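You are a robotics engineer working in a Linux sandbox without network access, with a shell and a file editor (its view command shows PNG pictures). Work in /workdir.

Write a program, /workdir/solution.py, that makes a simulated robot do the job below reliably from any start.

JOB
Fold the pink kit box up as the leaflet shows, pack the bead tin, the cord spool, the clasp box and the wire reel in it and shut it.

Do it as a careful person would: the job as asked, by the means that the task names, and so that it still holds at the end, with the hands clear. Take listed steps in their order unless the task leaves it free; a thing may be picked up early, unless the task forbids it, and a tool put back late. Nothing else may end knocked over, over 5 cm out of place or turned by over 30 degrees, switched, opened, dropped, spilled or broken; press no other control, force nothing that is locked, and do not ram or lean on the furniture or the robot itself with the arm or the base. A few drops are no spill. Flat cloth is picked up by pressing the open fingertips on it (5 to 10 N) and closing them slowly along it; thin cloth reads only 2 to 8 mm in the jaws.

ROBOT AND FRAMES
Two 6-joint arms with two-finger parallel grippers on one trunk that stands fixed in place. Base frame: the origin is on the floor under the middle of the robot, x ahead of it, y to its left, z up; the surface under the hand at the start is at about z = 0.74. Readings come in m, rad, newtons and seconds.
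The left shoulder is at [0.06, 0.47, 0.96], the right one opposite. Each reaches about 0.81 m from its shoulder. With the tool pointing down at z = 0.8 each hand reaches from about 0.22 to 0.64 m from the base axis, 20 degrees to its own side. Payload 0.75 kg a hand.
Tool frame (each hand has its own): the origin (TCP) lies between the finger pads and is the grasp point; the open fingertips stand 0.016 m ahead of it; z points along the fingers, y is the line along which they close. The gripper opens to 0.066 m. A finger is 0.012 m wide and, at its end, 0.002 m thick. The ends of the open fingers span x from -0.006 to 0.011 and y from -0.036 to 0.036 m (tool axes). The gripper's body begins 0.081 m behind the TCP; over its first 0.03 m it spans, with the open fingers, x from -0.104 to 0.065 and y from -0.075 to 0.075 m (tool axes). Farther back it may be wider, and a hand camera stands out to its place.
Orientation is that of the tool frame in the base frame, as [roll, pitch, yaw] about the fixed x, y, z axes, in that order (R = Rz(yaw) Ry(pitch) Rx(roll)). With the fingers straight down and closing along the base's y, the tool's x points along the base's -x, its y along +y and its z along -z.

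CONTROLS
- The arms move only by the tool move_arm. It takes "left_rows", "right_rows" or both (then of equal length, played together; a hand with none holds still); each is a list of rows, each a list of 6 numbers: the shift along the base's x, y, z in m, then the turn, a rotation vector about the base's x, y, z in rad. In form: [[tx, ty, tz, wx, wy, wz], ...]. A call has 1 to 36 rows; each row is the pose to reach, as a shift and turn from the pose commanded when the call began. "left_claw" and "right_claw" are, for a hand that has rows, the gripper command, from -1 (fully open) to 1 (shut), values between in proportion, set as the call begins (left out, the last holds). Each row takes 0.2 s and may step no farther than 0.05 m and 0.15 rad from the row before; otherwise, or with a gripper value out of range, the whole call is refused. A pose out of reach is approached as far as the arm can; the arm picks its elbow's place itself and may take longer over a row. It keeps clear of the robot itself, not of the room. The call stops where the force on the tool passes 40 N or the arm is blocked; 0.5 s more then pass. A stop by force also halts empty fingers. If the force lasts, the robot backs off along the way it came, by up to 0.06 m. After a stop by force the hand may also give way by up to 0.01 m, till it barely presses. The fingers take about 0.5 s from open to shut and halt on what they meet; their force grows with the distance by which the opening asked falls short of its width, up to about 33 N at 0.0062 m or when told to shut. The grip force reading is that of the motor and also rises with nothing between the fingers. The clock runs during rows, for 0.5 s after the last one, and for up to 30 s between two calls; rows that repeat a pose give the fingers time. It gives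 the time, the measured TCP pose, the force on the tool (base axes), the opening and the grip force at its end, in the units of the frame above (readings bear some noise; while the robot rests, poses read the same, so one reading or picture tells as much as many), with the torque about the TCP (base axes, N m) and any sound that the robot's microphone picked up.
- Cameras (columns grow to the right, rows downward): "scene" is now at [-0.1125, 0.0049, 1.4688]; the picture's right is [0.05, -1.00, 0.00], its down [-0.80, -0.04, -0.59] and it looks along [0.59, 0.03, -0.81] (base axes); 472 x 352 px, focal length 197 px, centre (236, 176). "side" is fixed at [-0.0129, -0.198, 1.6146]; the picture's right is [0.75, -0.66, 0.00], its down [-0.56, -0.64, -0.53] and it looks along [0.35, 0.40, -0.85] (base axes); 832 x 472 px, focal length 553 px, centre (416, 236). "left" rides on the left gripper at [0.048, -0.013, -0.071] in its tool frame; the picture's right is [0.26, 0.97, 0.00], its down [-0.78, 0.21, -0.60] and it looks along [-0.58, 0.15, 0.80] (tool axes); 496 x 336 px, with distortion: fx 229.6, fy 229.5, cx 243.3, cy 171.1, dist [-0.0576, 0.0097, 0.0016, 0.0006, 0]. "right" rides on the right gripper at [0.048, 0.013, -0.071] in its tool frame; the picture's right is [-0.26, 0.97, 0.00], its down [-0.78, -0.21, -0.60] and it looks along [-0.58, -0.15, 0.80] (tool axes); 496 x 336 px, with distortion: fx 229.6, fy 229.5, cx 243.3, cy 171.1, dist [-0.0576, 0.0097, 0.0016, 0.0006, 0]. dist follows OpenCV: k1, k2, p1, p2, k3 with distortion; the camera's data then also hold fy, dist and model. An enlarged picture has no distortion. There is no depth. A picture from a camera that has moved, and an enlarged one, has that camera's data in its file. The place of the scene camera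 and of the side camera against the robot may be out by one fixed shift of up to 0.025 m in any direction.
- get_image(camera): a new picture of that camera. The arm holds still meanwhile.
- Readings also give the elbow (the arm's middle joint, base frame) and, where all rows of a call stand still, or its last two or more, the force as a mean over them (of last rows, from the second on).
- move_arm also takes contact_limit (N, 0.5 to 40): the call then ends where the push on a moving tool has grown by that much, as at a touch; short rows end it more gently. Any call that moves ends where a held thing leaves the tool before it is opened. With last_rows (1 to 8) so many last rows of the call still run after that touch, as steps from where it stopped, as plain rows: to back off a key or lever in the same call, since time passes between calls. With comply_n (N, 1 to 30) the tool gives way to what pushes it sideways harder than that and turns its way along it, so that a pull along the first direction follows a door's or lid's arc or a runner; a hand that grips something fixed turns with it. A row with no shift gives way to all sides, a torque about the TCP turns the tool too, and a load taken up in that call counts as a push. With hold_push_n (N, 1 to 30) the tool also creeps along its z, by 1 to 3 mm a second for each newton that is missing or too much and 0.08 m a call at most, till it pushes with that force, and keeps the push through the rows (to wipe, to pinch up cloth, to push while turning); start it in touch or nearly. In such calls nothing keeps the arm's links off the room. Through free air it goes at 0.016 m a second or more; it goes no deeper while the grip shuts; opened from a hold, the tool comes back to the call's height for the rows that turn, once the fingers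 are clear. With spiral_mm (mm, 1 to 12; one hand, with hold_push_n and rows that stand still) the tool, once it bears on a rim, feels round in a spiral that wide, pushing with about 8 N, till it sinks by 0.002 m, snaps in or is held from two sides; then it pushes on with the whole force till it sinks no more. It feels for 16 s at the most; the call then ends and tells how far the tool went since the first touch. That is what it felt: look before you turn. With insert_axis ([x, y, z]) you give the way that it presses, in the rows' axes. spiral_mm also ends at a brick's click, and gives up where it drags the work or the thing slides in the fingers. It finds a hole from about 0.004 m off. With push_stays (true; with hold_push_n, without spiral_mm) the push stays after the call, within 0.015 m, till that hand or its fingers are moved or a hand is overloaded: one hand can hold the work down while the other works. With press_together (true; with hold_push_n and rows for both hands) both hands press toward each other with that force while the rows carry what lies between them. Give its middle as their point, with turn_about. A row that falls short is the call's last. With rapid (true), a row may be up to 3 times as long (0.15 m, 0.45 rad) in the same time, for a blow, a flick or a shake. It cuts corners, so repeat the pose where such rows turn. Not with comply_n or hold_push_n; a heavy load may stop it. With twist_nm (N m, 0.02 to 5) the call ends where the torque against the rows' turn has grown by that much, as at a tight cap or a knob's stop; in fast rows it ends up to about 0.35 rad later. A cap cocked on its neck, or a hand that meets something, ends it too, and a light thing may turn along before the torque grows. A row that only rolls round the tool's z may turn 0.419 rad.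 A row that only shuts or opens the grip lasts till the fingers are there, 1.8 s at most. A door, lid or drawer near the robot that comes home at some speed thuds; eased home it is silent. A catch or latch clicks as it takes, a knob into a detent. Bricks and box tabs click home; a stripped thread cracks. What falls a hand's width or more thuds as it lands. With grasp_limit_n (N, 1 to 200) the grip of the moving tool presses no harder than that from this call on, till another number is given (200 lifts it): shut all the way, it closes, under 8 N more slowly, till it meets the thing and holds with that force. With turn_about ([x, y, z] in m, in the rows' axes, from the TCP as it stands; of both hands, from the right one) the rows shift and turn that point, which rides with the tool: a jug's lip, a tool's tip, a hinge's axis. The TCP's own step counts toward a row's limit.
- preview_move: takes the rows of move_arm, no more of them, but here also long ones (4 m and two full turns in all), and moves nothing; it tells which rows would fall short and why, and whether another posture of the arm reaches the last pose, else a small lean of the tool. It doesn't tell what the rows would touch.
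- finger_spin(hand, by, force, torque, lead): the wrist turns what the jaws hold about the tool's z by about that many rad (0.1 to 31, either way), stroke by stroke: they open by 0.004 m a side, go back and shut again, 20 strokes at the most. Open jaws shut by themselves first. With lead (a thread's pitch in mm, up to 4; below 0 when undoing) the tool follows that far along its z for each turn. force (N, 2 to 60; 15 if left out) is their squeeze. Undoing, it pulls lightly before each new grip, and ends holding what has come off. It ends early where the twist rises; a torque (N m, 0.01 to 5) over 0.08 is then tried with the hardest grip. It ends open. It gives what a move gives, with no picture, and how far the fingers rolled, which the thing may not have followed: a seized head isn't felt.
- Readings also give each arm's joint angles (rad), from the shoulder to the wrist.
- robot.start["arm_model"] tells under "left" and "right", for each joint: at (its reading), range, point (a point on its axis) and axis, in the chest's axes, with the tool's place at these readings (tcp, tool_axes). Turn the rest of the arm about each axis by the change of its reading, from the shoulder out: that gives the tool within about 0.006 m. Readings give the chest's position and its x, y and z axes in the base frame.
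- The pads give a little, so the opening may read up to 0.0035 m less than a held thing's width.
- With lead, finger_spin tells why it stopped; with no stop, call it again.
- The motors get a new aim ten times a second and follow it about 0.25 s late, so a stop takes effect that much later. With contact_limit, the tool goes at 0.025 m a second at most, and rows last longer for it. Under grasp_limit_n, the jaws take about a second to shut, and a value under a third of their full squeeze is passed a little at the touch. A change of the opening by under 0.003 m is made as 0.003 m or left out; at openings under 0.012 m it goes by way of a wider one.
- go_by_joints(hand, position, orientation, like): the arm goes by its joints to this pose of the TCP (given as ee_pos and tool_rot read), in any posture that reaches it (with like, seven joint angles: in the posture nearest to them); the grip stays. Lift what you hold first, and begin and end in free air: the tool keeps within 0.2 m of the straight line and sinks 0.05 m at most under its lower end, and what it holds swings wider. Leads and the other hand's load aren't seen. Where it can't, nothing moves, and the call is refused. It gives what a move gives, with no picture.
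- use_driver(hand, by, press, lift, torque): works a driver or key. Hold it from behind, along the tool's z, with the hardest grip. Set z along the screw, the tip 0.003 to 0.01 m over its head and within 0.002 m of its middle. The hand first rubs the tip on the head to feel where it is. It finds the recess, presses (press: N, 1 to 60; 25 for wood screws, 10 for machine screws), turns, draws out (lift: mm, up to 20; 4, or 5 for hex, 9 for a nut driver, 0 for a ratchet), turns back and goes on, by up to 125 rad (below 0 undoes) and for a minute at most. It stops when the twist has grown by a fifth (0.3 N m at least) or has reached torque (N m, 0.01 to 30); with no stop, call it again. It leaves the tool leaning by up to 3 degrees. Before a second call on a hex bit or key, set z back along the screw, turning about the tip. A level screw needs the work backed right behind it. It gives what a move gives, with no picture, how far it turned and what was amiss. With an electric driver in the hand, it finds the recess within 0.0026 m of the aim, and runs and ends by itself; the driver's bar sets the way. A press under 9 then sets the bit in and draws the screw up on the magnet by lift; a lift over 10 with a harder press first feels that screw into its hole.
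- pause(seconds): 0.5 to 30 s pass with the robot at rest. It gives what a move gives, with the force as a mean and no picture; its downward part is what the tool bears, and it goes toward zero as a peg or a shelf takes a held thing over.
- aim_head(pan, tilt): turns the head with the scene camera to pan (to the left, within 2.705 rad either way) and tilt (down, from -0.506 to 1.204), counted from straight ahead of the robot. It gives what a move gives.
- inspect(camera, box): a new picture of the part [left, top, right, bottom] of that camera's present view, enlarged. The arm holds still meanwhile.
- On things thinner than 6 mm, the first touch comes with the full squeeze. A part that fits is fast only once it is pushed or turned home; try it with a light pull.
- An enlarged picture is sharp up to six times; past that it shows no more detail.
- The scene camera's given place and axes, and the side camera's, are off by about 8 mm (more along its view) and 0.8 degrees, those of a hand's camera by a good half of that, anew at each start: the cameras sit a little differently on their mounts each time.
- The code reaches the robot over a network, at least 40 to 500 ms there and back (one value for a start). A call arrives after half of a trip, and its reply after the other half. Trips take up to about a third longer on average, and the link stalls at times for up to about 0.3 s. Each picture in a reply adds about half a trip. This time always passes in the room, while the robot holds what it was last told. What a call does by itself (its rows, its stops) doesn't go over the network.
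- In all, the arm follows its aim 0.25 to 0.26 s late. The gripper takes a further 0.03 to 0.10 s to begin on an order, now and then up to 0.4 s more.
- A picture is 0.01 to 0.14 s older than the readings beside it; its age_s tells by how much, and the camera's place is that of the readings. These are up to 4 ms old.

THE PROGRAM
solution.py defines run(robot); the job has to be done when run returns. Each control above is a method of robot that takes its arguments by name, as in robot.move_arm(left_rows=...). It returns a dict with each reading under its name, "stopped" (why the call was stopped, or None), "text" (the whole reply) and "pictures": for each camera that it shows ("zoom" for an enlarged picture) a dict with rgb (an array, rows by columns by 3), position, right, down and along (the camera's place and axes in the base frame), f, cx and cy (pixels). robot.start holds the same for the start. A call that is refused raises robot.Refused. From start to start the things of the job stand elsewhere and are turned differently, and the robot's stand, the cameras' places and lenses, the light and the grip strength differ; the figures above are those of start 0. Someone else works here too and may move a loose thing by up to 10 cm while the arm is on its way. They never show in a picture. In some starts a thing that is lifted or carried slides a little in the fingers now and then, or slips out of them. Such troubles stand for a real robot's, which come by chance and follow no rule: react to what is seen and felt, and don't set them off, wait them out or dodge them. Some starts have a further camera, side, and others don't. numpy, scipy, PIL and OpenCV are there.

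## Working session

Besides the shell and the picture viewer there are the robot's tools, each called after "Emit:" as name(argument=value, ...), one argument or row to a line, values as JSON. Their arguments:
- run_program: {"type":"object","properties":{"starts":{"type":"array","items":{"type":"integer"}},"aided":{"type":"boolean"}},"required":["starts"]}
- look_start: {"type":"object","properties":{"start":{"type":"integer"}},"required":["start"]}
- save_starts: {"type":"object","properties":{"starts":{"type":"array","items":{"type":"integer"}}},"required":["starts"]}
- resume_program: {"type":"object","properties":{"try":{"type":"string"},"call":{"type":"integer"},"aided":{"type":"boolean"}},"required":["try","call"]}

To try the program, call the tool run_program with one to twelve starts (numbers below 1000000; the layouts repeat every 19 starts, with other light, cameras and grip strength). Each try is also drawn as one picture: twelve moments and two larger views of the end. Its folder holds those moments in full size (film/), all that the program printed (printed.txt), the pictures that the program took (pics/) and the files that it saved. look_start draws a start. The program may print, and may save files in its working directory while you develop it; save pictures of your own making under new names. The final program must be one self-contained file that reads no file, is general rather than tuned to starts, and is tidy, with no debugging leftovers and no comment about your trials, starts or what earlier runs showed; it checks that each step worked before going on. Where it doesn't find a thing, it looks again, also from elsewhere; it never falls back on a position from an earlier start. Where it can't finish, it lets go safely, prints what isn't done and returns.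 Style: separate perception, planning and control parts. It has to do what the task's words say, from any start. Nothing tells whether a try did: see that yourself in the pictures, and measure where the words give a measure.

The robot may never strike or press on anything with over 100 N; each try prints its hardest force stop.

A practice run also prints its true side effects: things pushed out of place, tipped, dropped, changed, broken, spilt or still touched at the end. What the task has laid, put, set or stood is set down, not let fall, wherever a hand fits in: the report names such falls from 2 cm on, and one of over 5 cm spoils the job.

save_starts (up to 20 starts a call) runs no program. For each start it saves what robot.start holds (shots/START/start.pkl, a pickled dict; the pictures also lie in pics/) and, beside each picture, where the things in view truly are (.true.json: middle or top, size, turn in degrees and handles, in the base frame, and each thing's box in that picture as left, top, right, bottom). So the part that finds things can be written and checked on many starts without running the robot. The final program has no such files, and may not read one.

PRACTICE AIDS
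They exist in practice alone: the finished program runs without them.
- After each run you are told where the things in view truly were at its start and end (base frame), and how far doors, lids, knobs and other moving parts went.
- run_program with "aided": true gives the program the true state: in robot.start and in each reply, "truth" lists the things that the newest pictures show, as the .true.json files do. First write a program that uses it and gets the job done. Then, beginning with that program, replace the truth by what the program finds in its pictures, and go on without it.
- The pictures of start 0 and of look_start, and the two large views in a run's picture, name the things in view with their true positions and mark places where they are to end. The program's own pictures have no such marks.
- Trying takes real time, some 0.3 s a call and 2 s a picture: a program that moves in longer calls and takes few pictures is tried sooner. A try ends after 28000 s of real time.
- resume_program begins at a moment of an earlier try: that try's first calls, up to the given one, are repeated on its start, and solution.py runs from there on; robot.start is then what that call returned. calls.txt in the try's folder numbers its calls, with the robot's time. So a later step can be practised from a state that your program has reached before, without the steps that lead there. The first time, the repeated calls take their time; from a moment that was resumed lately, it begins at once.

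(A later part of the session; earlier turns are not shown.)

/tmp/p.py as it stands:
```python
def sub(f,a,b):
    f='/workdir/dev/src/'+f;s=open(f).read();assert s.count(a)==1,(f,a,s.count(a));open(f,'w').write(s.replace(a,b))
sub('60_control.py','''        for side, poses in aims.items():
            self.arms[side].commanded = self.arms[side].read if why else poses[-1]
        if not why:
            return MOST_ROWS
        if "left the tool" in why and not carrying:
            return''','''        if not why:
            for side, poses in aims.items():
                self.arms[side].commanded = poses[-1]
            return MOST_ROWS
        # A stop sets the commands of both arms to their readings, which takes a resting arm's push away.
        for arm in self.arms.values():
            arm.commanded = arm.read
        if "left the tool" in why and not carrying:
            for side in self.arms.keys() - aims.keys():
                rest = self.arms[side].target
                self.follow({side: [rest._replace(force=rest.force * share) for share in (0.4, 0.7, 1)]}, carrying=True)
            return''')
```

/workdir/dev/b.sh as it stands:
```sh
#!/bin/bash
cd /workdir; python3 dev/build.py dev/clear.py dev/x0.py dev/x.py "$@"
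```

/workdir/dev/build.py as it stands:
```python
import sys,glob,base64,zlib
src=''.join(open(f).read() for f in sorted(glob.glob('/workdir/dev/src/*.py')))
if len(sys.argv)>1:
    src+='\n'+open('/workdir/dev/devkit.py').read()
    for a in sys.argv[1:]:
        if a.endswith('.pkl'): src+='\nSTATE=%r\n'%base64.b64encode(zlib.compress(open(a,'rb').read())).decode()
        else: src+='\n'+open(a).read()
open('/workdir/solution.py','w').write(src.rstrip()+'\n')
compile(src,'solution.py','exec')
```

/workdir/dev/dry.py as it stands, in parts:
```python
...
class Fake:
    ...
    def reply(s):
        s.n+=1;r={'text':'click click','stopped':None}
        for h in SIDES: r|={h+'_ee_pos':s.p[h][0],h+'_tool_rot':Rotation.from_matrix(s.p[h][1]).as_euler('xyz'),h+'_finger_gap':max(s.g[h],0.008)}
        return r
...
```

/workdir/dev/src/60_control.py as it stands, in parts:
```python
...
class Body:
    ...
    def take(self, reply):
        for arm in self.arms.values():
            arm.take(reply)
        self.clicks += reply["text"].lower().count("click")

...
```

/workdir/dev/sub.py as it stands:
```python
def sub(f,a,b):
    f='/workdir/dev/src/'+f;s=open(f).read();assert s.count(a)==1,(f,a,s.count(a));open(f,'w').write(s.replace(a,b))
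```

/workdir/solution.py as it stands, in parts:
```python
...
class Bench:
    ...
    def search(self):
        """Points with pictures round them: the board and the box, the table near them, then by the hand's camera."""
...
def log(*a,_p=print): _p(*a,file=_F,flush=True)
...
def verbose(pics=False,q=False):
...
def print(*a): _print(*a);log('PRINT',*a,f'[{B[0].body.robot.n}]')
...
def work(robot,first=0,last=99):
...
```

```bash
cd /workdir && cat dev/sub.py - > /tmp/p.py <<'E'
sub('60_control.py','''        for arm in self.arms.values():
            arm.commanded = arm.read
''','''        for side in self.arms if reply["stopped"] else aims:
            self.arms[side].commanded = self.arms[side].read
''')
E
python3 /tmp/p.py && dev/b.sh runs/086_start303/ck_12.pkl && python3 -c "import ast;ast.parse(open('/workdir/solution.py').read());print('ok')"
```

```text
ok
```

Emit:
resume_program(
  try="086_start303",
  call=311,
  aided=true,
)

```text
start 303: the program ran to its end; ended at 718 s after 58 calls; force stops 0; side effects: kit board was pushed out of place; picture: runs/090_start303/film.png
truly, at the start (base frame, m): pink kit box middle [0.343, -0.031, 0.741], turned -59.0 degrees; bead tin middle [0.384, -0.364, 0.759], turned -99.0 degrees; pink kit box inside top [0.345, -0.031, 0.743], turned -59.0 degrees; cord spool middle [0.396, -0.285, 0.759], turned -99.0 degrees; clasp box middle [0.317, -0.273, 0.759], turned -99.0 degrees; wire reel middle [0.305, -0.352, 0.758], turned -99.0 degrees; pink kit box front wall middle [0.261, -0.08, 0.741], turned to -0.0 degrees (shut 90.0, open 0.0); pink kit box wall top middle [0.238, -0.094, 0.741], turned to -0.0 degrees (shut 90.0, open 0.0); pink kit box inner wall middle [0.216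, -0.107, 0.741], turned to -0.0 degrees (shut 90.0, open 0.0); pink kit box left front ear middle [0.203, 0.013, 0.741], turned to -0.0 degrees (shut 90.0, open 0.0); pink kit box left side middle [0.287, 0.063, 0.741], turned to 0.0 degrees (shut 90.0, open 0.0); pink kit box right front ear middle [0.316, -0.176, 0.741], turned to -0.0 degrees (shut 90.0, open 0.0); pink kit box right side middle [0.4, -0.126, 0.741], turned to 0.0 degrees (shut 90.0, open 0.0); pink kit box back wall middle [0.425, 0.017, 0.741], turned to -0.0 degrees (shut 90.0, open 0.0); goods board middle [0.35, -0.319, 0.745], turned -99.0 degrees; pink kit box left back ear middle [0.369, 0.111, 0.741], turned to 0.0 degrees (shut 90.0, open 0.0)
truly, at the end (base frame, m): pink kit box middle [0.321, 0.041, 0.742], turned -118.0 degrees; bead tin middle [0.415, -0.427, 0.759], turned -99.0 degrees; pink kit box inside top [0.322, 0.04, 0.743], turned -118.0 degrees; cord spool middle [0.427, -0.348, 0.759], turned -99.0 degrees; clasp box middle [0.348, -0.336, 0.759], turned -99.0 degrees; wire reel middle [0.336, -0.415, 0.758], turned -99.0 degrees; pink kit box left front ear middle [0.288, 0.124, 0.766], turned to 89.6 degrees (shut 90.0, open 0.0); goods board middle [0.382, -0.382, 0.745], turned -99.0 degrees; pink kit box left side middle [0.362, 0.117, 0.765], turned to 88.9 degrees (shut 90.0, open 0.0); pink kit box wall top middle [0.26, 0.073, 0.789], turned to 81.2 degrees (shut 90.0, open 0.0); pink kit box front wall middle [0.258, 0.074, 0.765], turned to 89.5 degrees (shut 90.0, open 0.0); pink kit box inner wall middle [0.264, 0.071, 0.766], turned to 97.9 degrees (shut 90.0, open 0.0); pink kit box right lid wing middle [0.44, -0.136, 0.742], turned to 0.4 degrees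 (shut 90.0, open 0.0); pink kit box right side middle [0.28, -0.036, 0.765], turned to 88.9 degrees (shut 90.0, open 0.0); pink kit box right back ear middle [0.353, -0.045, 0.765], turned to 89.0 degrees (shut 90.0, open 0.0); pink kit box left back ear middle [0.412, 0.06, 0.765], turned to 84.3 degrees (shut 90.0, open 0.0)
truly, parts that move: pink kit box front wall turns from 90 (shut) to 0 (open) degrees: -0 at the start, -0 to 92 on the way, 89.5 at the end; pink kit box wall top turns from 90 (shut) to 0 (open) degrees: -0 at the start, -0 to 98.5 on the way, 81.2 at the end; pink kit box inner wall turns from 90 (shut) to 0 (open) degrees: -0 at the start, -0 to 99.7 on the way, 97.9 at the end; pink kit box left front ear turns from 90 (shut) to 0 (open) degrees: -0 at the start, -27.9 to 156.8 on the way, 89.6 at the end; pink kit box left side turns from 90 (shut) to 0 (open) degrees: 0 at the start, -0.4 to 146.2 on the way, 88.9 at the end; pink kit box right front ear turns from 90 (shut) to 0 (open) degrees: -0 at the start, -29.8 to 160 on the way, 89.6 at the end; pink kit box right side turns from 90 (shut) to 0 (open) degrees: 0 at the start, 0 to 147.1 on the way, 88.9 at the end; pink kit box back wall turns from 90 (shut) to 0 (open) degrees: -0 at the start, -0.8 to 2.2 on the way, -0 at the end
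DONE
```

```bash
cd /workdir && grep -v "uneasy\|^box" runs/090_start303/out.txt | sed -n '13,45p' | cut -c1-125
```

```text
 . 325 press l [14.5  7.4  5.7] e[ 0.  -0.  -0.1] g0 F[ 6. -4. 18.]
press left z5.7
 . 327 hover r [-153.4  -28.3  114.3] e[-0.9  1.7 -0.7] g0 F[-3. -6. -0.]
 . 328 roll_front r [-154.1  -29.7   65.5] e[-1.6  0.3 -0. ] g0 F[1. 1. 2.]
 . 329 roll_front r [-99.9 -30.   86.7] e[3.3 0.  3. ] g0 F[-4. -6.  2.]
 . 330 roll_front r [-119.   -30.4   85.2] e[ 5.6 -0.4  1.6] g43 F[ 3.  8. -1.]
 . 331 roll_front r [-60.5 -28.5  37.9] e[-0.   1.5  3.5] g43 F[3. 1. 6.]
 . 332 roll_front r [-63.4 -28.4  28.8] e[-1.3  1.6  3.5] g34 F[3. 0. 8.]
 . 333 roll_front r [-65.1 -28.1  23. ] e[1.2 1.9 3.2] g24 F[3. 1. 7.]
 . 334 roll_front r [-64.7 -26.9  19.6] e[-1.7  3.1  5.6] g21 F[-6. -7. 10.]
 . 335 grip r [-65.  -26.9  19.6] e[-2.   3.1  5.6] g20 F[-6. -6.  9.]
grip right 20.5 [335]
   >> 336 heard: click, click
 . 336 lock_wall r [-70.9 -27.1  20.7] e[-3.4  2.9  5.7] g8 F[3. 6. 2.]
 . 337 grip r [-69.7 -26.7  18.8] e[-2.2  3.3  3.8] g25 F[ 3.  6. -1.]
 . 338 park r [-107.6 -267.5  199.4] e[-0.  -0.4 -0.6] g25 F[3. 3. 0.]
 . 339 unpress l [ 9.5  8.7 26.5] e[-4.1  1.1 -4.2] g0 F[ 2. -0. -3.]
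 . 340 park l [-134.5  290.5  200.2] e[ 1.2 -1.7  0.2] g0 F[ 3. -2. -0.]
CHECKPOINT 13 call 341
===== 13 fold the lid's flap up [341 t668]
 . 342 hover l [-67.8   9.4  75.1] e[ 0.5 -0.6  0.1] g24 F[-5.  7.  1.]
 . 344 take_box l [-68.6  10.   25.2] e[-0.2  0.1  1.2] g24 F[ 2. -0.  3.]
 . 345 grip l [-68.7  10.2  24.9] e[-0.3  0.3  0.9] g8 F[ 1. -2.  6.]
grip left 8.4 [345]
 . 346 carry_by_front l [-70.4  10.4  33.9] e[-0.4  0.4 -0.3] g8 F[ 5. -3. -3.]
 . 347 hover r [273.1 -68.4  75.1] e[-1.2 -1.1  0.1] g56 F[-4. -4.  3.]
 . 348 get_under r [274.2 -68.1  40. ] e[-0.  -0.8  0.2] g56 F[-4. -4.  2.]
 . 349 get_under r [275.2 -37.4  28.8] e[ 0.9 -0.1  1. ] g56 F[-4. -6.  3.]
 . 350 set_down l [-69.7   9.4  25.4] e[-0.5 -0.6  1.3] g8 F[-5.  3.  5.]
 . 351 grip l [-69.    9.   24.6] e[ 0.2 -1.   0.4] g20 F[-3.  3.  3.]
 . 352 set_down l [-70.9   9.5  65.6] e[-0.3 -0.5  1.5] g20 F[-1. -1. -4.]
 . 353 hover l [-71.2   9.8  76.5] e[-0.7 -0.2  1.5] g20 F[ 1. -0. -3.]
 . 354 hover l [184.2 -10.2  74.1] e[-0.8 -0.2 -0.9] g50 F[-8.  3.  2.]
```

```bash
cd /workdir && cat > dev/x.py <<'E'
def main(robot):
    verbose();m=robot.move_arm;N=[0]
    def move(**k):
        if not N[0] and abs(k.get('right_claw',9)-(1-2*23/66))<1e-3:
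            N[0]=1;k['right_rows']=[[0,0,-0.002*i,0,0,0] for i in range(1,8)];r=m(**k,contact_limit=0.5)
            log('left force',r['left_ft_force'])
            if r['stopped']: r['stopped']='stopped in row 1 (right hand): the held thing left the tool'
            return r
        return m(**k)
    robot.move_arm=move
    work(robot,12,14)
E
dev/b.sh runs/086_start303/ck_12.pkl && python3 -c "import ast;ast.parse(open('/workdir/solution.py').read());print('ok')"
```

```text
ok
```

Emit:
resume_program(
  try="086_start303",
  call=311,
  aided=true,
)

```text
start 303: the program ran to its end; ended at 730 s after 66 calls; force stops 0; side effects: kit board was pushed out of place; picture: runs/091_start303/film.png
truly, at the start (base frame, m): pink kit box middle [0.343, -0.031, 0.741], turned -59.0 degrees; bead tin middle [0.384, -0.364, 0.759], turned -99.0 degrees; pink kit box inside top [0.345, -0.031, 0.743], turned -59.0 degrees; cord spool middle [0.396, -0.285, 0.759], turned -99.0 degrees; clasp box middle [0.317, -0.273, 0.759], turned -99.0 degrees; wire reel middle [0.305, -0.352, 0.758], turned -99.0 degrees; pink kit box front wall middle [0.261, -0.08, 0.741], turned to -0.0 degrees (shut 90.0, open 0.0); pink kit box wall top middle [0.238, -0.094, 0.741], turned to -0.0 degrees (shut 90.0, open 0.0); pink kit box inner wall middle [0.216, -0.107, 0.741], turned to -0.0 degrees (shut 90.0, open 0.0); pink kit box left front ear middle [0.203, 0.013, 0.741], turned to -0.0 degrees (shut 90.0, open 0.0); pink kit box left side middle [0.287, 0.063, 0.741], turned to 0.0 degrees (shut 90.0, open 0.0); pink kit box right front ear middle [0.316, -0.176, 0.741], turned to -0.0 degrees (shut 90.0, open 0.0); pink kit box right side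 middle [0.4, -0.126, 0.741], turned to 0.0 degrees (shut 90.0, open 0.0); pink kit box back wall middle [0.425, 0.017, 0.741], turned to -0.0 degrees (shut 90.0, open 0.0); goods board middle [0.35, -0.319, 0.745], turned -99.0 degrees; pink kit box left back ear middle [0.369, 0.111, 0.741], turned to 0.0 degrees (shut 90.0, open 0.0)
truly, at the end (base frame, m): pink kit box middle [0.327, 0.061, 0.742], turned -122.0 degrees; bead tin middle [0.415, -0.427, 0.759], turned -99.0 degrees; pink kit box inside top [0.328, 0.06, 0.743], turned -122.0 degrees; cord spool middle [0.427, -0.348, 0.759], turned -99.0 degrees; clasp box middle [0.348, -0.336, 0.759], turned -99.0 degrees; wire reel middle [0.336, -0.415, 0.758], turned -99.0 degrees; pink kit box left front ear middle [0.299, 0.146, 0.766], turned to 89.6 degrees (shut 90.0, open 0.0); pink kit box left side middle [0.373, 0.135, 0.765], turned to 88.9 degrees (shut 90.0, open 0.0); pink kit box wall top middle [0.269, 0.097, 0.789], turned to 80.9 degrees (shut 90.0, open 0.0); goods board middle [0.382, -0.382, 0.745], turned -99.0 degrees; pink kit box front wall middle [0.266, 0.099, 0.765], turned to 89.5 degrees (shut 90.0, open 0.0); pink kit box inner wall middle [0.272, 0.095, 0.766], turned to 98.1 degrees (shut 90.0, open 0.0); pink kit box right lid wing middle [0.434, -0.123, 0.742], turned to 0.4 degrees (shut 90.0, open 0.0); pink kit box right back ear middle [0.353, -0.026, 0.765], turned to 89.0 degrees (shut 90.0, open 0.0); pink kit box left back ear middle [0.419, 0.075, 0.765], turned to 84.2 degrees (shut 90.0, open 0.0); pink kit box right side middle [0.281, -0.013, 0.765], turned to 88.9 degrees (shut 90.0, open 0.0)
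truly, parts that move: pink kit box front wall turns from 90 (shut) to 0 (open) degrees: -0 at the start, -0 to 89.7 on the way, 89.5 at the end; pink kit box wall top turns from 90 (shut) to 0 (open) degrees: -0 at the start, -0 to 97.9 on the way, 80.9 at the end; pink kit box inner wall turns from 90 (shut) to 0 (open) degrees: -0 at the start, -0 to 99.6 on the way, 98.1 at the end; pink kit box left front ear turns from 90 (shut) to 0 (open) degrees: -0 at the start, -0 to 92.1 on the way, 89.6 at the end; pink kit box left side turns from 90 (shut) to 0 (open) degrees: 0 at the start, 0 to 92 on the way, 88.9 at the end; pink kit box right front ear turns from 90 (shut) to 0 (open) degrees: -0 at the start, -0 to 93.6 on the way, 89.6 at the end; pink kit box right side turns from 90 (shut) to 0 (open) degrees: 0 at the start, 0 to 92 on the way, 88.9 at the end; pink kit box back wall turns from 90 (shut) to 0 (open) degrees: -0 at the start, -0.7 to 3.1 on the way, -0 at the end
DONE
```

```bash
cd /workdir && grep -v "uneasy\|^box" runs/091_start303/out.txt | sed -n '19,40p' | cut -c1-125
```

```text
 . 331 roll_front r [-61.  -28.2  37.5] e[-0.5  1.8  3.1] g43 F[ 3. -0.  7.]
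 . 332 roll_front r [-63.3 -28.4  29.4] e[-1.2  1.6  4.1] g34 F[ 2. -0.  8.]
   >> 333 stopped in row 2 (right hand): the force on the tool changed by as much as was asked; the commanded pose now lies o
left force [-4.2, 4.0, 0.9]
 . 334 play l [12.7  7.8  5.8] e[ 0.9 -0.3  0.1] g0 F[ 6. -6. 13.]
 . 334 roll_front r [-63.5 -29.1  27.7] e[2.7 0.9 8. ] g24 F[1. 2. 2.]
 . 335 roll_front r [-63.5 -28.   26.2] e[2.7 2.  6.5] g24 F[6. 2. 4.]
 . 336 roll_front r [-62.9 -26.8  26.4] e[ 0.1  3.2 12.4] g24 F[ -7. -10.   4.]
 . 337 grip r [-64.5 -25.4  26.2] e[-1.5  4.6 12.2] g18 F[ -8. -12.   4.]
grip right 17.8 [337]
 . 338 lock_wall r [-66.4 -24.5  31. ] e[ 1.1  5.5 16. ] g15 F[2. 4. 1.]
 . 339 grip r [-63.7 -24.   32.2] e[ 3.8  6.  17.2] g24 F[1. 1. 1.]
 . 340 lock_wall r [-62.6 -23.1  26.1] e[ 4.9  6.9 18.1] g24 F[1. 1. 7.]
 . 341 grip r [-64.8 -22.8  25.6] e[ 2.7  7.2 17.6] g17 F[-2. -4.  9.]
grip right 17.3 [341]
   >> 342 heard: click, click
 . 342 lock_wall r [-69.  -22.3  24.7] e[-1.5  7.7 15.7] g8 F[0. 4. 0.]
 . 343 grip r [-66.1 -21.8  25. ] e[ 1.4  8.2 16. ] g24 F[ 2.  4. -2.]
 . 344 park r [-100.7 -261.8  213.7] e[ 6.2  5.5 13.7] g24 F[3. 4. 0.]
 . 345 unpress l [17.   4.9 45.9] e[ 2.7 -4.8 15.3] g0 F[ 8. -5. -2.]
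 . 346 park l [-130.9  288.7  215.4] e[ 5.7 -3.1 15.4] g0 F[ 3. -2. -0.]
CHECKPOINT 13 call 347
```

```bash
cd /workdir && cat runs/*/out.txt | grep -h "stopped in row" | sed 's/.*hand): //; s/[-0-9.]\+/N/g' | sort | uniq -c | sort -rn | cut -c1-330 | head
```

```text
     30 the force on the tool passed its limit at N N (the readings are from after the stop); the commanded pose is now the measured one
      8 the held thing left the tool; the commanded pose is now the measured one
      6 the force on the tool passed its limit at N N (the readings are from after the stop); the commanded pose is now the measured one [N]
      2 the force on the tool passed its limit at N N (the readings are from after the stop) (hand on the other arm); the commanded pose is now the measured one
      1 the force on the tool changed by as much as was asked; the commanded pose now lies on the row's line, as far along as the tool got
```

```bash
cd /workdir && echo 'def main(robot): work(robot)' > dev/x.py && cp -r dev/src dev/src_092 && python3 dev/build.py && cat > dev/tidy.py <<'E'
import ast,re,collections
s=open('/workdir/solution.py').read();t=ast.parse(s);L=s.split('\n')
print(len(L),'lines; long:',[i+1 for i,l in enumerate(L) if len(l)>120])
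W=collections.Counter(re.findall(r'[A-Za-z_]\w*',s))
N={n.name for n in ast.walk(t) if isinstance(n,(ast.FunctionDef,ast.ClassDef))}|{n.id for n in ast.walk(t) if isinstance(n,ast.Name)}|{a.asname or a.name for n in ast.walk(t) if isinstance(n,(ast.Import,ast.ImportFrom)) for a in n.names}
print('used once:',sorted(n for n in N if W[n]==1 and n not in dir(__builtins__)))
print('suspect:',[w for w in('open(','truth','pickle','log(','STATE') if re.search(r'(?<![\w.])'+re.escape(w),s)])
E
python3 dev/tidy.py; python3 dev/dry.py 5 2>&1 | tail -5 | cut -c1-200
```

```text
1945 lines; long: []
used once: ['run']
suspect: []
start 5 [0. 0.] calls 394 t 1007
```

Emit:
run_program(
  starts=[400,401,402,403,404,405,406,407,408,409],
)

```text
start 400: the program ran to its end; ended at 1197 s after 555 calls; force stops 0; side effects: none; picture: runs/092_start400/film.png
truly, at the start (base frame, m): pink kit box middle [0.273, 0.038, 0.741], turned -82.0 degrees; bead tin middle [0.328, -0.274, 0.759], turned -139.0 degrees; pink kit box inside top [0.275, 0.038, 0.743], turned -82.0 degrees; cord spool middle [0.388, -0.222, 0.759], turned -139.0 degrees; clasp box middle [0.336, -0.162, 0.759], turned -139.0 degrees; wire reel middle [0.276, -0.214, 0.758], turned -139.0 degrees; pink kit box back wall middle [0.368, 0.052, 0.741], turned to -0.0 degrees (shut 90.0, open 0.0); goods board middle [0.332, -0.218, 0.745], turned -139.0 degrees; pink kit box right back ear middle [0.382, -0.057, 0.741], turned to 0.0 degrees (shut 90.0, open 0.0); pink kit box lid middle [0.457, 0.064, 0.741], turned to -0.0 degrees (shut 90.0, open 0.0); pink kit box right side middle [0.289, -0.071, 0.741], turned to 0.0 degrees (shut 90.0, open 0.0); pink kit box left back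 ear middle [0.352, 0.16, 0.741], turned to 0.0 degrees (shut 90.0, open 0.0); pink kit box right lid wing middle [0.474, -0.034, 0.741], turned to 0.0 degrees (shut 90.0, open 0.0); pink kit box left side middle [0.258, 0.147, 0.741], turned to 0.0 degrees (shut 90.0, open 0.0); pink kit box left lid wing middle [0.446, 0.163, 0.741], turned to 0.0 degrees (shut 90.0, open 0.0); pink kit box front wall middle [0.179, 0.025, 0.741], turned to -0.0 degrees (shut 90.0, open 0.0)
truly, at the end (base frame, m): pink kit box middle [0.334, 0.02, 0.741], turned -1.0 degrees; bead tin middle [0.37, -0.007, 0.752], turned -49.0 degrees; pink kit box inside top [0.334, 0.022, 0.743], turned -1.0 degrees; cord spool middle [0.303, -0.001, 0.752], turned -50.0 degrees; clasp box middle [0.304, 0.056, 0.752], turned -91.0 degrees; wire reel middle [0.37, 0.05, 0.751], turned -50.0 degrees; pink kit box left back ear middle [0.275, 0.09, 0.765], turned to 89.5 degrees (shut 90.0, open 0.0); pink kit box back wall middle [0.336, 0.093, 0.765], turned to 87.3 degrees (shut 90.0, open 0.0); pink kit box right back ear middle [0.396, 0.087, 0.765], turned to 89.5 degrees (shut 90.0, open 0.0); pink kit box lid middle [0.334, 0.027, 0.788], turned to 92.7 degrees (shut 90.0, open 0.0); pink kit box left lid wing middle [0.252, 0.026, 0.771], turned to 87.6 degrees (shut 90.0, open 0.0); pink kit box left side middle [0.247, 0.022, 0.765], turned to 89.2 degrees (shut 90.0, open 0.0); goods board middle [0.334, -0.224, 0.745], turned -139.0 degrees; pink kit box right lid wing middle [0.417, 0.023, 0.771], turned to 89.0 degrees (shut 90.0, open 0.0); pink kit box right side middle [0.421, 0.018, 0.765], turned to 89.2 degrees (shut 90.0, open 0.0); kit box leaflet middle [0.559, 0.494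, 0.873], turned -82.0 degrees
truly, parts that move: pink kit box back wall turns from 90 (shut) to 0 (open) degrees: -0 at the start, -1.9 to 90.6 on the way, 87.3 at the end; pink kit box right back ear turns from 90 (shut) to 0 (open) degrees: 0 at the start, -27.9 to 149.7 on the way, 89.5 at the end; pink kit box lid turns from 90 (shut) to 0 (open) degrees: -0 at the start, -0.6 to 92.7 on the way, 92.7 at the end; pink kit box right side turns from 90 (shut) to 0 (open) degrees: 0 at the start, 0 to 146.4 on the way, 89.2 at the end; pink kit box left back ear turns from 90 (shut) to 0 (open) degrees: 0 at the start, -27 to 146.8 on the way, 89.5 at the end; pink kit box right lid wing turns from 90 (shut) to 0 (open) degrees: 0 at the start, 0 to 153.5 on the way, 89 at the end; pink kit box left side turns from 90 (shut) to 0 (open) degrees: 0 at the start, -0.3 to 145.9 on the way, 89.2 at the end; pink kit box left lid wing turns from 90 (shut) to 0 (open) degrees: 0 at the start, 0 to 148.9 on the way, 87.6 at the end
The box is folded, packed and shut.

start 401: the program ran to its end; ended at 1009 s after 560 calls; force stops 0; side effects: none; picture: runs/092_start401/film.png
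truly, at the start (base frame, m): pink kit box middle [0.364, 0.168, 0.741], turned -76.0 degrees; bead tin middle [0.313, -0.044, 0.759], turned 61.0 degrees; pink kit box inside top [0.366, 0.168, 0.743], turned -76.0 degrees; cord spool middle [0.274, -0.114, 0.759], turned 61.0 degrees; clasp box middle [0.343, -0.153, 0.759], turned 61.0 degrees; wire reel middle [0.383, -0.084, 0.758], turned 61.0 degrees; goods board middle [0.328, -0.099, 0.745], turned 61.0 degrees; pink kit box front wall middle [0.272, 0.145, 0.741], turned to -0.0 degrees (shut 90.0, open 0.0); pink kit box wall top middle [0.246, 0.138, 0.741], turned to -0.0 degrees (shut 90.0, open 0.0); pink kit box right side middle [0.391, 0.061, 0.741], turned to 0.0 degrees (shut 90.0, open 0.0); pink kit box right front ear middle [0.296, 0.037, 0.741], turned to -0.0 degrees (shut 90.0, open 0.0); pink kit box inner wall middle [0.22, 0.132, 0.741], turned to 0.0 degrees (shut 90.0, open 0.0); pink kit box back wall middle [0.457, 0.191, 0.741], turned to -0.0 degrees (shut 90.0, open 0.0); pink kit box left side middle [0.338, 0.275, 0.741], turned to 0.0 degrees (shut 90.0, open 0.0); pink kit box left front ear middle [0.243, 0.251, 0.741], turned to -0.0 degrees (shut 90.0, open 0.0); pink kit box right back ear middle [0.483, 0.084, 0.741], turned to 0.0 degrees (shut 90.0, open 0.0)
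truly, at the end (base frame, m): pink kit box middle [0.345, 0.097, 0.741], turned -1.0 degrees; bead tin middle [0.312, 0.134, 0.752], turned 152.0 degrees; pink kit box inside top [0.345, 0.099, 0.743], turned -1.0 degrees; cord spool middle [0.311, 0.076, 0.752], turned 153.0 degrees; clasp box middle [0.381, 0.078, 0.752], turned 90.0 degrees; wire reel middle [0.38, 0.131, 0.751], turned 151.0 degrees; pink kit box left back ear middle [0.286, 0.167, 0.765], turned to 89.5 degrees (shut 90.0, open 0.0); pink kit box back wall middle [0.346, 0.17, 0.765], turned to 87.3 degrees (shut 90.0, open 0.0); pink kit box left lid wing middle [0.262, 0.103, 0.771], turned to 87.6 degrees (shut 90.0, open 0.0); pink kit box lid middle [0.345, 0.104, 0.788], turned to 92.8 degrees (shut 90.0, open 0.0); pink kit box left side middle [0.258, 0.099, 0.765], turned to 89.2 degrees (shut 90.0, open 0.0); pink kit box right back ear middle [0.406, 0.164, 0.765], turned to 89.5 degrees (shut 90.0, open 0.0); pink kit box right lid wing middle [0.427, 0.1, 0.771], turned to 89.3 degrees (shut 90.0, open 0.0); pink kit box wall top middle [0.343, 0.029, 0.789], turned to 82.2 degrees (shut 90.0, open 0.0); pink kit box right side middle [0.431, 0.095, 0.765], turned to 89.2 degrees (shut 90.0, open 0.0); pink kit box left front ear middle [0.285, 0.03, 0.765], turned to 89.6 degrees (shut 90.0, open 0.0)
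truly, parts that move: pink kit box front wall turns from 90 (shut) to 0 (open) degrees: -0 at the start, -0 to 91.9 on the way, 89.5 at the end; pink kit box wall top turns from 90 (shut) to 0 (open) degrees: -0 at the start, -0 to 98.3 on the way, 82.2 at the end; pink kit box right side turns from 90 (shut) to 0 (open) degrees: 0 at the start, 0 to 147.7 on the way, 89.2 at the end; pink kit box right front ear turns from 90 (shut) to 0 (open) degrees: -0 at the start, -32 to 156.6 on the way, 89.6 at the end; pink kit box inner wall turns from 90 (shut) to 0 (open) degrees: 0 at the start, 0 to 100.2 on the way, 97.5 at the end; pink kit box back wall turns from 90 (shut) to 0 (open) degrees: -0 at the start, -0.9 to 90.6 on the way, 87.3 at the end; pink kit box left side turns from 90 (shut) to 0 (open) degrees: 0 at the start, -0.3 to 144.8 on the way, 89.2 at the end; pink kit box left front ear turns from 90 (shut) to 0 (open) degrees: -0 at the start, -24.2 to 159.7 on the way, 89.6 at the end
The box is folded, packed and shut.

start 402: the program ran to its end; ended at 1179 s after 564 calls; force stops 0; side effects: none; picture: runs/092_start402/film.png
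truly, at the start (base frame, m): pink kit box middle [0.369, 0.144, 0.741], turned -68.0 degrees; bead tin middle [0.417, -0.166, 0.759], turned -80.0 degrees; pink kit box inside top [0.37, 0.145, 0.743], turned -68.0 degrees; cord spool middle [0.403, -0.087, 0.759], turned -80.0 degrees; clasp box middle [0.324, -0.1, 0.759], turned -80.0 degrees; wire reel middle [0.338, -0.179, 0.758], turned -80.0 degrees; pink kit box back wall middle [0.457, 0.18, 0.741], turned to -0.0 degrees (shut 90.0, open 0.0); pink kit box right side middle [0.409, 0.042, 0.741], turned to 0.0 degrees (shut 90.0, open 0.0); pink kit box front wall middle [0.28, 0.109, 0.741], turned to -0.0 degrees (shut 90.0, open 0.0); pink kit box left side middle [0.328, 0.247, 0.741], turned to 0.0 degrees (shut 90.0, open 0.0); pink kit box right back ear middle [0.497, 0.077, 0.741], turned to 0.0 degrees (shut 90.0, open 0.0); pink kit box wall top middle [0.255, 0.099, 0.741], turned to -0.0 degrees (shut 90.0, open 0.0); pink kit box left back ear middle [0.416, 0.282, 0.741], turned to 0.0 degrees (shut 90.0, open 0.0); pink kit box right front ear middle [0.319, 0.006, 0.741], turned to -0.0 degrees (shut 90.0, open 0.0); pink kit box inner wall middle [0.23, 0.09, 0.741], turned to 0.0 degrees (shut 90.0, open 0.0); pink kit box left front ear middle [0.238, 0.211, 0.741], turned to -0.0 degrees (shut 90.0, open 0.0)
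truly, at the end (base frame, m): pink kit box middle [0.327, 0.062, 0.741], turned 1.0 degrees; bead tin middle [0.292, 0.04, 0.752], turned 9.0 degrees; pink kit box inside top [0.327, 0.064, 0.743], turned 1.0 degrees; cord spool middle [0.294, 0.092, 0.752], turned 7.0 degrees; clasp box middle [0.36, 0.092, 0.752], turned 91.0 degrees; wire reel middle [0.358, 0.041, 0.751], turned 9.0 degrees; pink kit box back wall middle [0.326, 0.135, 0.765], turned to 87.3 degrees (shut 90.0, open 0.0); pink kit box left back ear middle [0.266, 0.13, 0.765], turned to 89.4 degrees (shut 90.0, open 0.0); pink kit box right back ear middle [0.387, 0.132, 0.765], turned to 89.4 degrees (shut 90.0, open 0.0); pink kit box lid middle [0.327, 0.07, 0.788], turned to 92.9 degrees (shut 90.0, open 0.0); pink kit box left lid wing middle [0.245, 0.066, 0.77], turned to 88.4 degrees (shut 90.0, open 0.0); pink kit box left side middle [0.24, 0.062, 0.765], turned to 89.2 degrees (shut 90.0, open 0.0); pink kit box right lid wing middle [0.409, 0.068, 0.77], turned to 88.7 degrees (shut 90.0, open 0.0); pink kit box right side middle [0.414, 0.063, 0.765], turned to 89.2 degrees (shut 90.0, open 0.0); pink kit box wall top middle [0.328, -0.006, 0.789], turned to 82.8 degrees (shut 90.0, open 0.0); pink kit box lid flap middle [0.328, 0.002, 0.769], turned to 86.7 degrees (shut 90.0, open 0.0)
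truly, parts that move: pink kit box back wall turns from 90 (shut) to 0 (open) degrees: -0 at the start, -2.2 to 90.6 on the way, 87.3 at the end; pink kit box right side turns from 90 (shut) to 0 (open) degrees: 0 at the start, 0 to 146.8 on the way, 89.2 at the end; pink kit box front wall turns from 90 (shut) to 0 (open) degrees: -0 at the start, -0 to 91.5 on the way, 89.4 at the end; pink kit box left side turns from 90 (shut) to 0 (open) degrees: 0 at the start, -0.1 to 147.3 on the way, 89.2 at the end; pink kit box right back ear turns from 90 (shut) to 0 (open) degrees: 0 at the start, -28.2 to 148.7 on the way, 89.4 at the end; pink kit box wall top turns from 90 (shut) to 0 (open) degrees: -0 at the start, -0.1 to 97.9 on the way, 82.8 at the end; pink kit box left back ear turns from 90 (shut) to 0 (open) degrees: 0 at the start, -30.6 to 149.3 on the way, 89.4 at the end; pink kit box right front ear turns from 90 (shut) to 0 (open) degrees: -0 at the start, -28.2 to 157.8 on the way, 89.6 at the end
The box is folded, packed and shut.

start 403: the program ran to its end; ended at 1122 s after 565 calls; force stops 0; side effects: none; picture: runs/092_start403/film.png
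truly, at the start (base frame, m): pink kit box middle [0.353, -0.049, 0.741], turned -80.0 degrees; bead tin middle [0.499, -0.306, 0.759], turned -88.0 degrees; pink kit box inside top [0.354, -0.048, 0.743], turned -80.0 degrees; cord spool middle [0.495, -0.226, 0.759], turned -88.0 degrees; clasp box middle [0.415, -0.229, 0.759], turned -88.0 degrees; wire reel middle [0.419, -0.309, 0.758], turned -88.0 degrees; pink kit box front wall middle [0.259, -0.065, 0.741], turned to -0.0 degrees (shut 90.0, open 0.0); pink kit box left front ear middle [0.237, 0.043, 0.741], turned to -0.0 degrees (shut 90.0, open 0.0); pink kit box wall top middle [0.232, -0.07, 0.741], turned to -0.0 degrees (shut 90.0, open 0.0); pink kit box left side middle [0.333, 0.06, 0.741], turned to 0.0 degrees (shut 90.0, open 0.0); pink kit box inner wall middle [0.206, -0.075, 0.741], turned to -0.0 degrees (shut 90.0, open 0.0); pink kit box back wall middle [0.446, -0.032, 0.741], turned to -0.0 degrees (shut 90.0, open 0.0); pink kit box right front ear middle [0.276, -0.174, 0.741], turned to -0.0 degrees (shut 90.0, open 0.0); pink kit box left back ear middle [0.426, 0.076, 0.741], turned to 0.0 degrees (shut 90.0, open 0.0); pink kit box right side middle [0.372, -0.157, 0.741], turned to 0.0 degrees (shut 90.0, open 0.0); pink kit box right back ear middle [0.465, -0.14, 0.741], turned to 0.0 degrees (shut 90.0, open 0.0)
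truly, at the end (base frame, m): pink kit box middle [0.342, 0.014, 0.741], turned -1.0 degrees; bead tin middle [0.374, -0.008, 0.752], turned 3.0 degrees; pink kit box inside top [0.342, 0.016, 0.743], turned -1.0 degrees; cord spool middle [0.312, 0.045, 0.752], turned 4.0 degrees; clasp box middle [0.376, 0.041, 0.752], turned 91.0 degrees; wire reel middle [0.308, -0.003, 0.751], turned 3.0 degrees; pink kit box left back ear middle [0.283, 0.084, 0.765], turned to 89.4 degrees (shut 90.0, open 0.0); pink kit box back wall middle [0.344, 0.087, 0.765], turned to 87.3 degrees (shut 90.0, open 0.0); pink kit box right back ear middle [0.404, 0.081, 0.765], turned to 89.5 degrees (shut 90.0, open 0.0); pink kit box lid middle [0.342, 0.021, 0.788], turned to 92.8 degrees (shut 90.0, open 0.0); pink kit box left lid wing middle [0.26, 0.02, 0.771], turned to 87.9 degrees (shut 90.0, open 0.0); pink kit box left side middle [0.255, 0.016, 0.765], turned to 89.2 degrees (shut 90.0, open 0.0); pink kit box right lid wing middle [0.425, 0.017, 0.771], turned to 88.2 degrees (shut 90.0, open 0.0); pink kit box right side middle [0.429, 0.012, 0.765], turned to 89.2 degrees (shut 90.0, open 0.0); pink kit box wall top middle [0.341, -0.054, 0.789], turned to 82.3 degrees (shut 90.0, open 0.0); pink kit box lid flap middle [0.341, -0.046, 0.769], turned to 86.8 degrees (shut 90.0, open 0.0)
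truly, parts that move: pink kit box front wall turns from 90 (shut) to 0 (open) degrees: -0 at the start, -0 to 91 on the way, 89.4 at the end; pink kit box left front ear turns from 90 (shut) to 0 (open) degrees: -0 at the start, -27.9 to 158.1 on the way, 89.6 at the end; pink kit box wall top turns from 90 (shut) to 0 (open) degrees: -0 at the start, -0.1 to 98.4 on the way, 82.3 at the end; pink kit box left side turns from 90 (shut) to 0 (open) degrees: 0 at the start, -0.3 to 146.7 on the way, 89.2 at the end; pink kit box inner wall turns from 90 (shut) to 0 (open) degrees: -0 at the start, -0 to 99.9 on the way, 96.8 at the end; pink kit box back wall turns from 90 (shut) to 0 (open) degrees: -0 at the start, -0.9 to 90.6 on the way, 87.3 at the end; pink kit box right front ear turns from 90 (shut) to 0 (open) degrees: -0 at the start, -27 to 154.8 on the way, 89.6 at the end; pink kit box left back ear turns from 90 (shut) to 0 (open) degrees: 0 at the start, -27.9 to 144.2 on the way, 89.4 at the end
The box is folded, packed and shut.

start 404: the program ran to its end; ended at 1073 s after 586 calls; force stops 0; side effects: none; picture: runs/092_start404/film.png
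truly, at the start (base frame, m): pink kit box middle [0.332, 0.147, 0.741], turned -67.0 degrees; bead tin middle [0.414, -0.033, 0.759], turned 15.0 degrees; pink kit box inside top [0.334, 0.148, 0.743], turned -67.0 degrees; cord spool middle [0.336, -0.054, 0.759], turned 15.0 degrees; clasp box middle [0.357, -0.131, 0.759], turned 15.0 degrees; wire reel middle [0.434, -0.111, 0.758], turned 15.0 degrees; goods board middle [0.385, -0.082, 0.745], turned 15.0 degrees; pink kit box front wall middle [0.244, 0.11, 0.741], turned to -0.0 degrees (shut 90.0, open 0.0); pink kit box right front ear middle [0.285, 0.008, 0.741], turned to -0.0 degrees (shut 90.0, open 0.0); pink kit box back wall middle [0.42, 0.184, 0.741], turned to -0.0 degrees (shut 90.0, open 0.0); pink kit box left side middle [0.29, 0.249, 0.741], turned to 0.0 degrees (shut 90.0, open 0.0); pink kit box wall top middle [0.22, 0.1, 0.741], turned to -0.0 degrees (shut 90.0, open 0.0); pink kit box right side middle [0.375, 0.045, 0.741], turned to 0.0 degrees (shut 90.0, open 0.0); pink kit box left front ear middle [0.2, 0.211, 0.741], turned to -0.0 degrees (shut 90.0, open 0.0); pink kit box inner wall middle [0.195, 0.09, 0.741], turned to -0.0 degrees (shut 90.0, open 0.0); pink kit box left back ear middle [0.377, 0.285, 0.741], turned to 0.0 degrees (shut 90.0, open 0.0)
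truly, at the end (base frame, m): pink kit box middle [0.35, 0.115, 0.741], turned -1.0 degrees; bead tin middle [0.32, 0.147, 0.752], turned 106.0 degrees; pink kit box inside top [0.35, 0.116, 0.743], turned -1.0 degrees; cord spool middle [0.386, 0.141, 0.752], turned 106.0 degrees; clasp box middle [0.384, 0.095, 0.752], turned 89.0 degrees; wire reel middle [0.316, 0.095, 0.751], turned 106.0 degrees; pink kit box left back ear middle [0.291, 0.184, 0.765], turned to 89.4 degrees (shut 90.0, open 0.0); pink kit box back wall middle [0.351, 0.187, 0.765], turned to 87.3 degrees (shut 90.0, open 0.0); pink kit box left lid wing middle [0.268, 0.12, 0.77], turned to 88.9 degrees (shut 90.0, open 0.0); pink kit box lid middle [0.35, 0.122, 0.788], turned to 92.9 degrees (shut 90.0, open 0.0); pink kit box left side middle [0.264, 0.116, 0.765], turned to 89.2 degrees (shut 90.0, open 0.0); pink kit box right back ear middle [0.412, 0.182, 0.765], turned to 89.5 degrees (shut 90.0, open 0.0); pink kit box right lid wing middle [0.433, 0.118, 0.77], turned to 88.6 degrees (shut 90.0, open 0.0); pink kit box wall top middle [0.349, 0.046, 0.789], turned to 82.3 degrees (shut 90.0, open 0.0); pink kit box left front ear middle [0.292, 0.047, 0.765], turned to 89.6 degrees (shut 90.0, open 0.0); pink kit box lid flap middle [0.35, 0.054, 0.769], turned to 86.7 degrees (shut 90.0, open 0.0)
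truly, parts that move: pink kit box front wall turns from 90 (shut) to 0 (open) degrees: -0 at the start, -0.1 to 91.2 on the way, 89.4 at the end; pink kit box right front ear turns from 90 (shut) to 0 (open) degrees: -0 at the start, -32.6 to 153.9 on the way, 89.6 at the end; pink kit box back wall turns from 90 (shut) to 0 (open) degrees: -0 at the start, -0.9 to 90.6 on the way, 87.3 at the end; pink kit box left side turns from 90 (shut) to 0 (open) degrees: 0 at the start, -0.2 to 147.5 on the way, 89.2 at the end; pink kit box wall top turns from 90 (shut) to 0 (open) degrees: -0 at the start, -0.1 to 98.4 on the way, 82.3 at the end; pink kit box right side turns from 90 (shut) to 0 (open) degrees: 0 at the start, -0.1 to 147.8 on the way, 89.2 at the end; pink kit box left front ear turns from 90 (shut) to 0 (open) degrees: -0 at the start, -31.2 to 156.7 on the way, 89.6 at the end; pink kit box inner wall turns from 90 (shut) to 0 (open) degrees: -0 at the start, -0 to 99.7 on the way, 96.8 at the end
The box is folded, packed and shut.

start 405: the program ran to its end; ended at 1068 s after 557 calls; force stops 0; side effects: none; picture: runs/092_start405/film.png
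truly, at the start (base frame, m): pink kit box middle [0.392, 0.145, 0.741], turned -69.0 degrees; bead tin middle [0.339, -0.089, 0.759], turned 126.0 degrees; pink kit box inside top [0.393, 0.145, 0.743], turned -69.0 degrees; cord spool middle [0.386, -0.154, 0.759], turned 126.0 degrees; clasp box middle [0.451, -0.107, 0.759], turned 126.0 degrees; wire reel middle [0.404, -0.042, 0.758], turned 126.0 degrees; goods board middle [0.395, -0.098, 0.745], turned 126.0 degrees; pink kit box left side middle [0.353, 0.248, 0.741], turned to 0.0 degrees (shut 90.0, open 0.0); pink kit box front wall middle [0.303, 0.111, 0.741], turned to -0.0 degrees (shut 90.0, open 0.0); pink kit box back wall middle [0.481, 0.178, 0.741], turned to -0.0 degrees (shut 90.0, open 0.0); pink kit box left front ear middle [0.262, 0.214, 0.741], turned to -0.0 degrees (shut 90.0, open 0.0); pink kit box wall top middle [0.277, 0.102, 0.741], turned to -0.0 degrees (shut 90.0, open 0.0); pink kit box left back ear middle [0.442, 0.281, 0.741], turned to 0.0 degrees (shut 90.0, open 0.0); pink kit box right side middle [0.43, 0.041, 0.741], turned to 0.0 degrees (shut 90.0, open 0.0); pink kit box inner wall middle [0.253, 0.093, 0.741], turned to 0.0 degrees (shut 90.0, open 0.0); pink kit box right front ear middle [0.339, 0.007, 0.741], turned to -0.0 degrees (shut 90.0, open 0.0)
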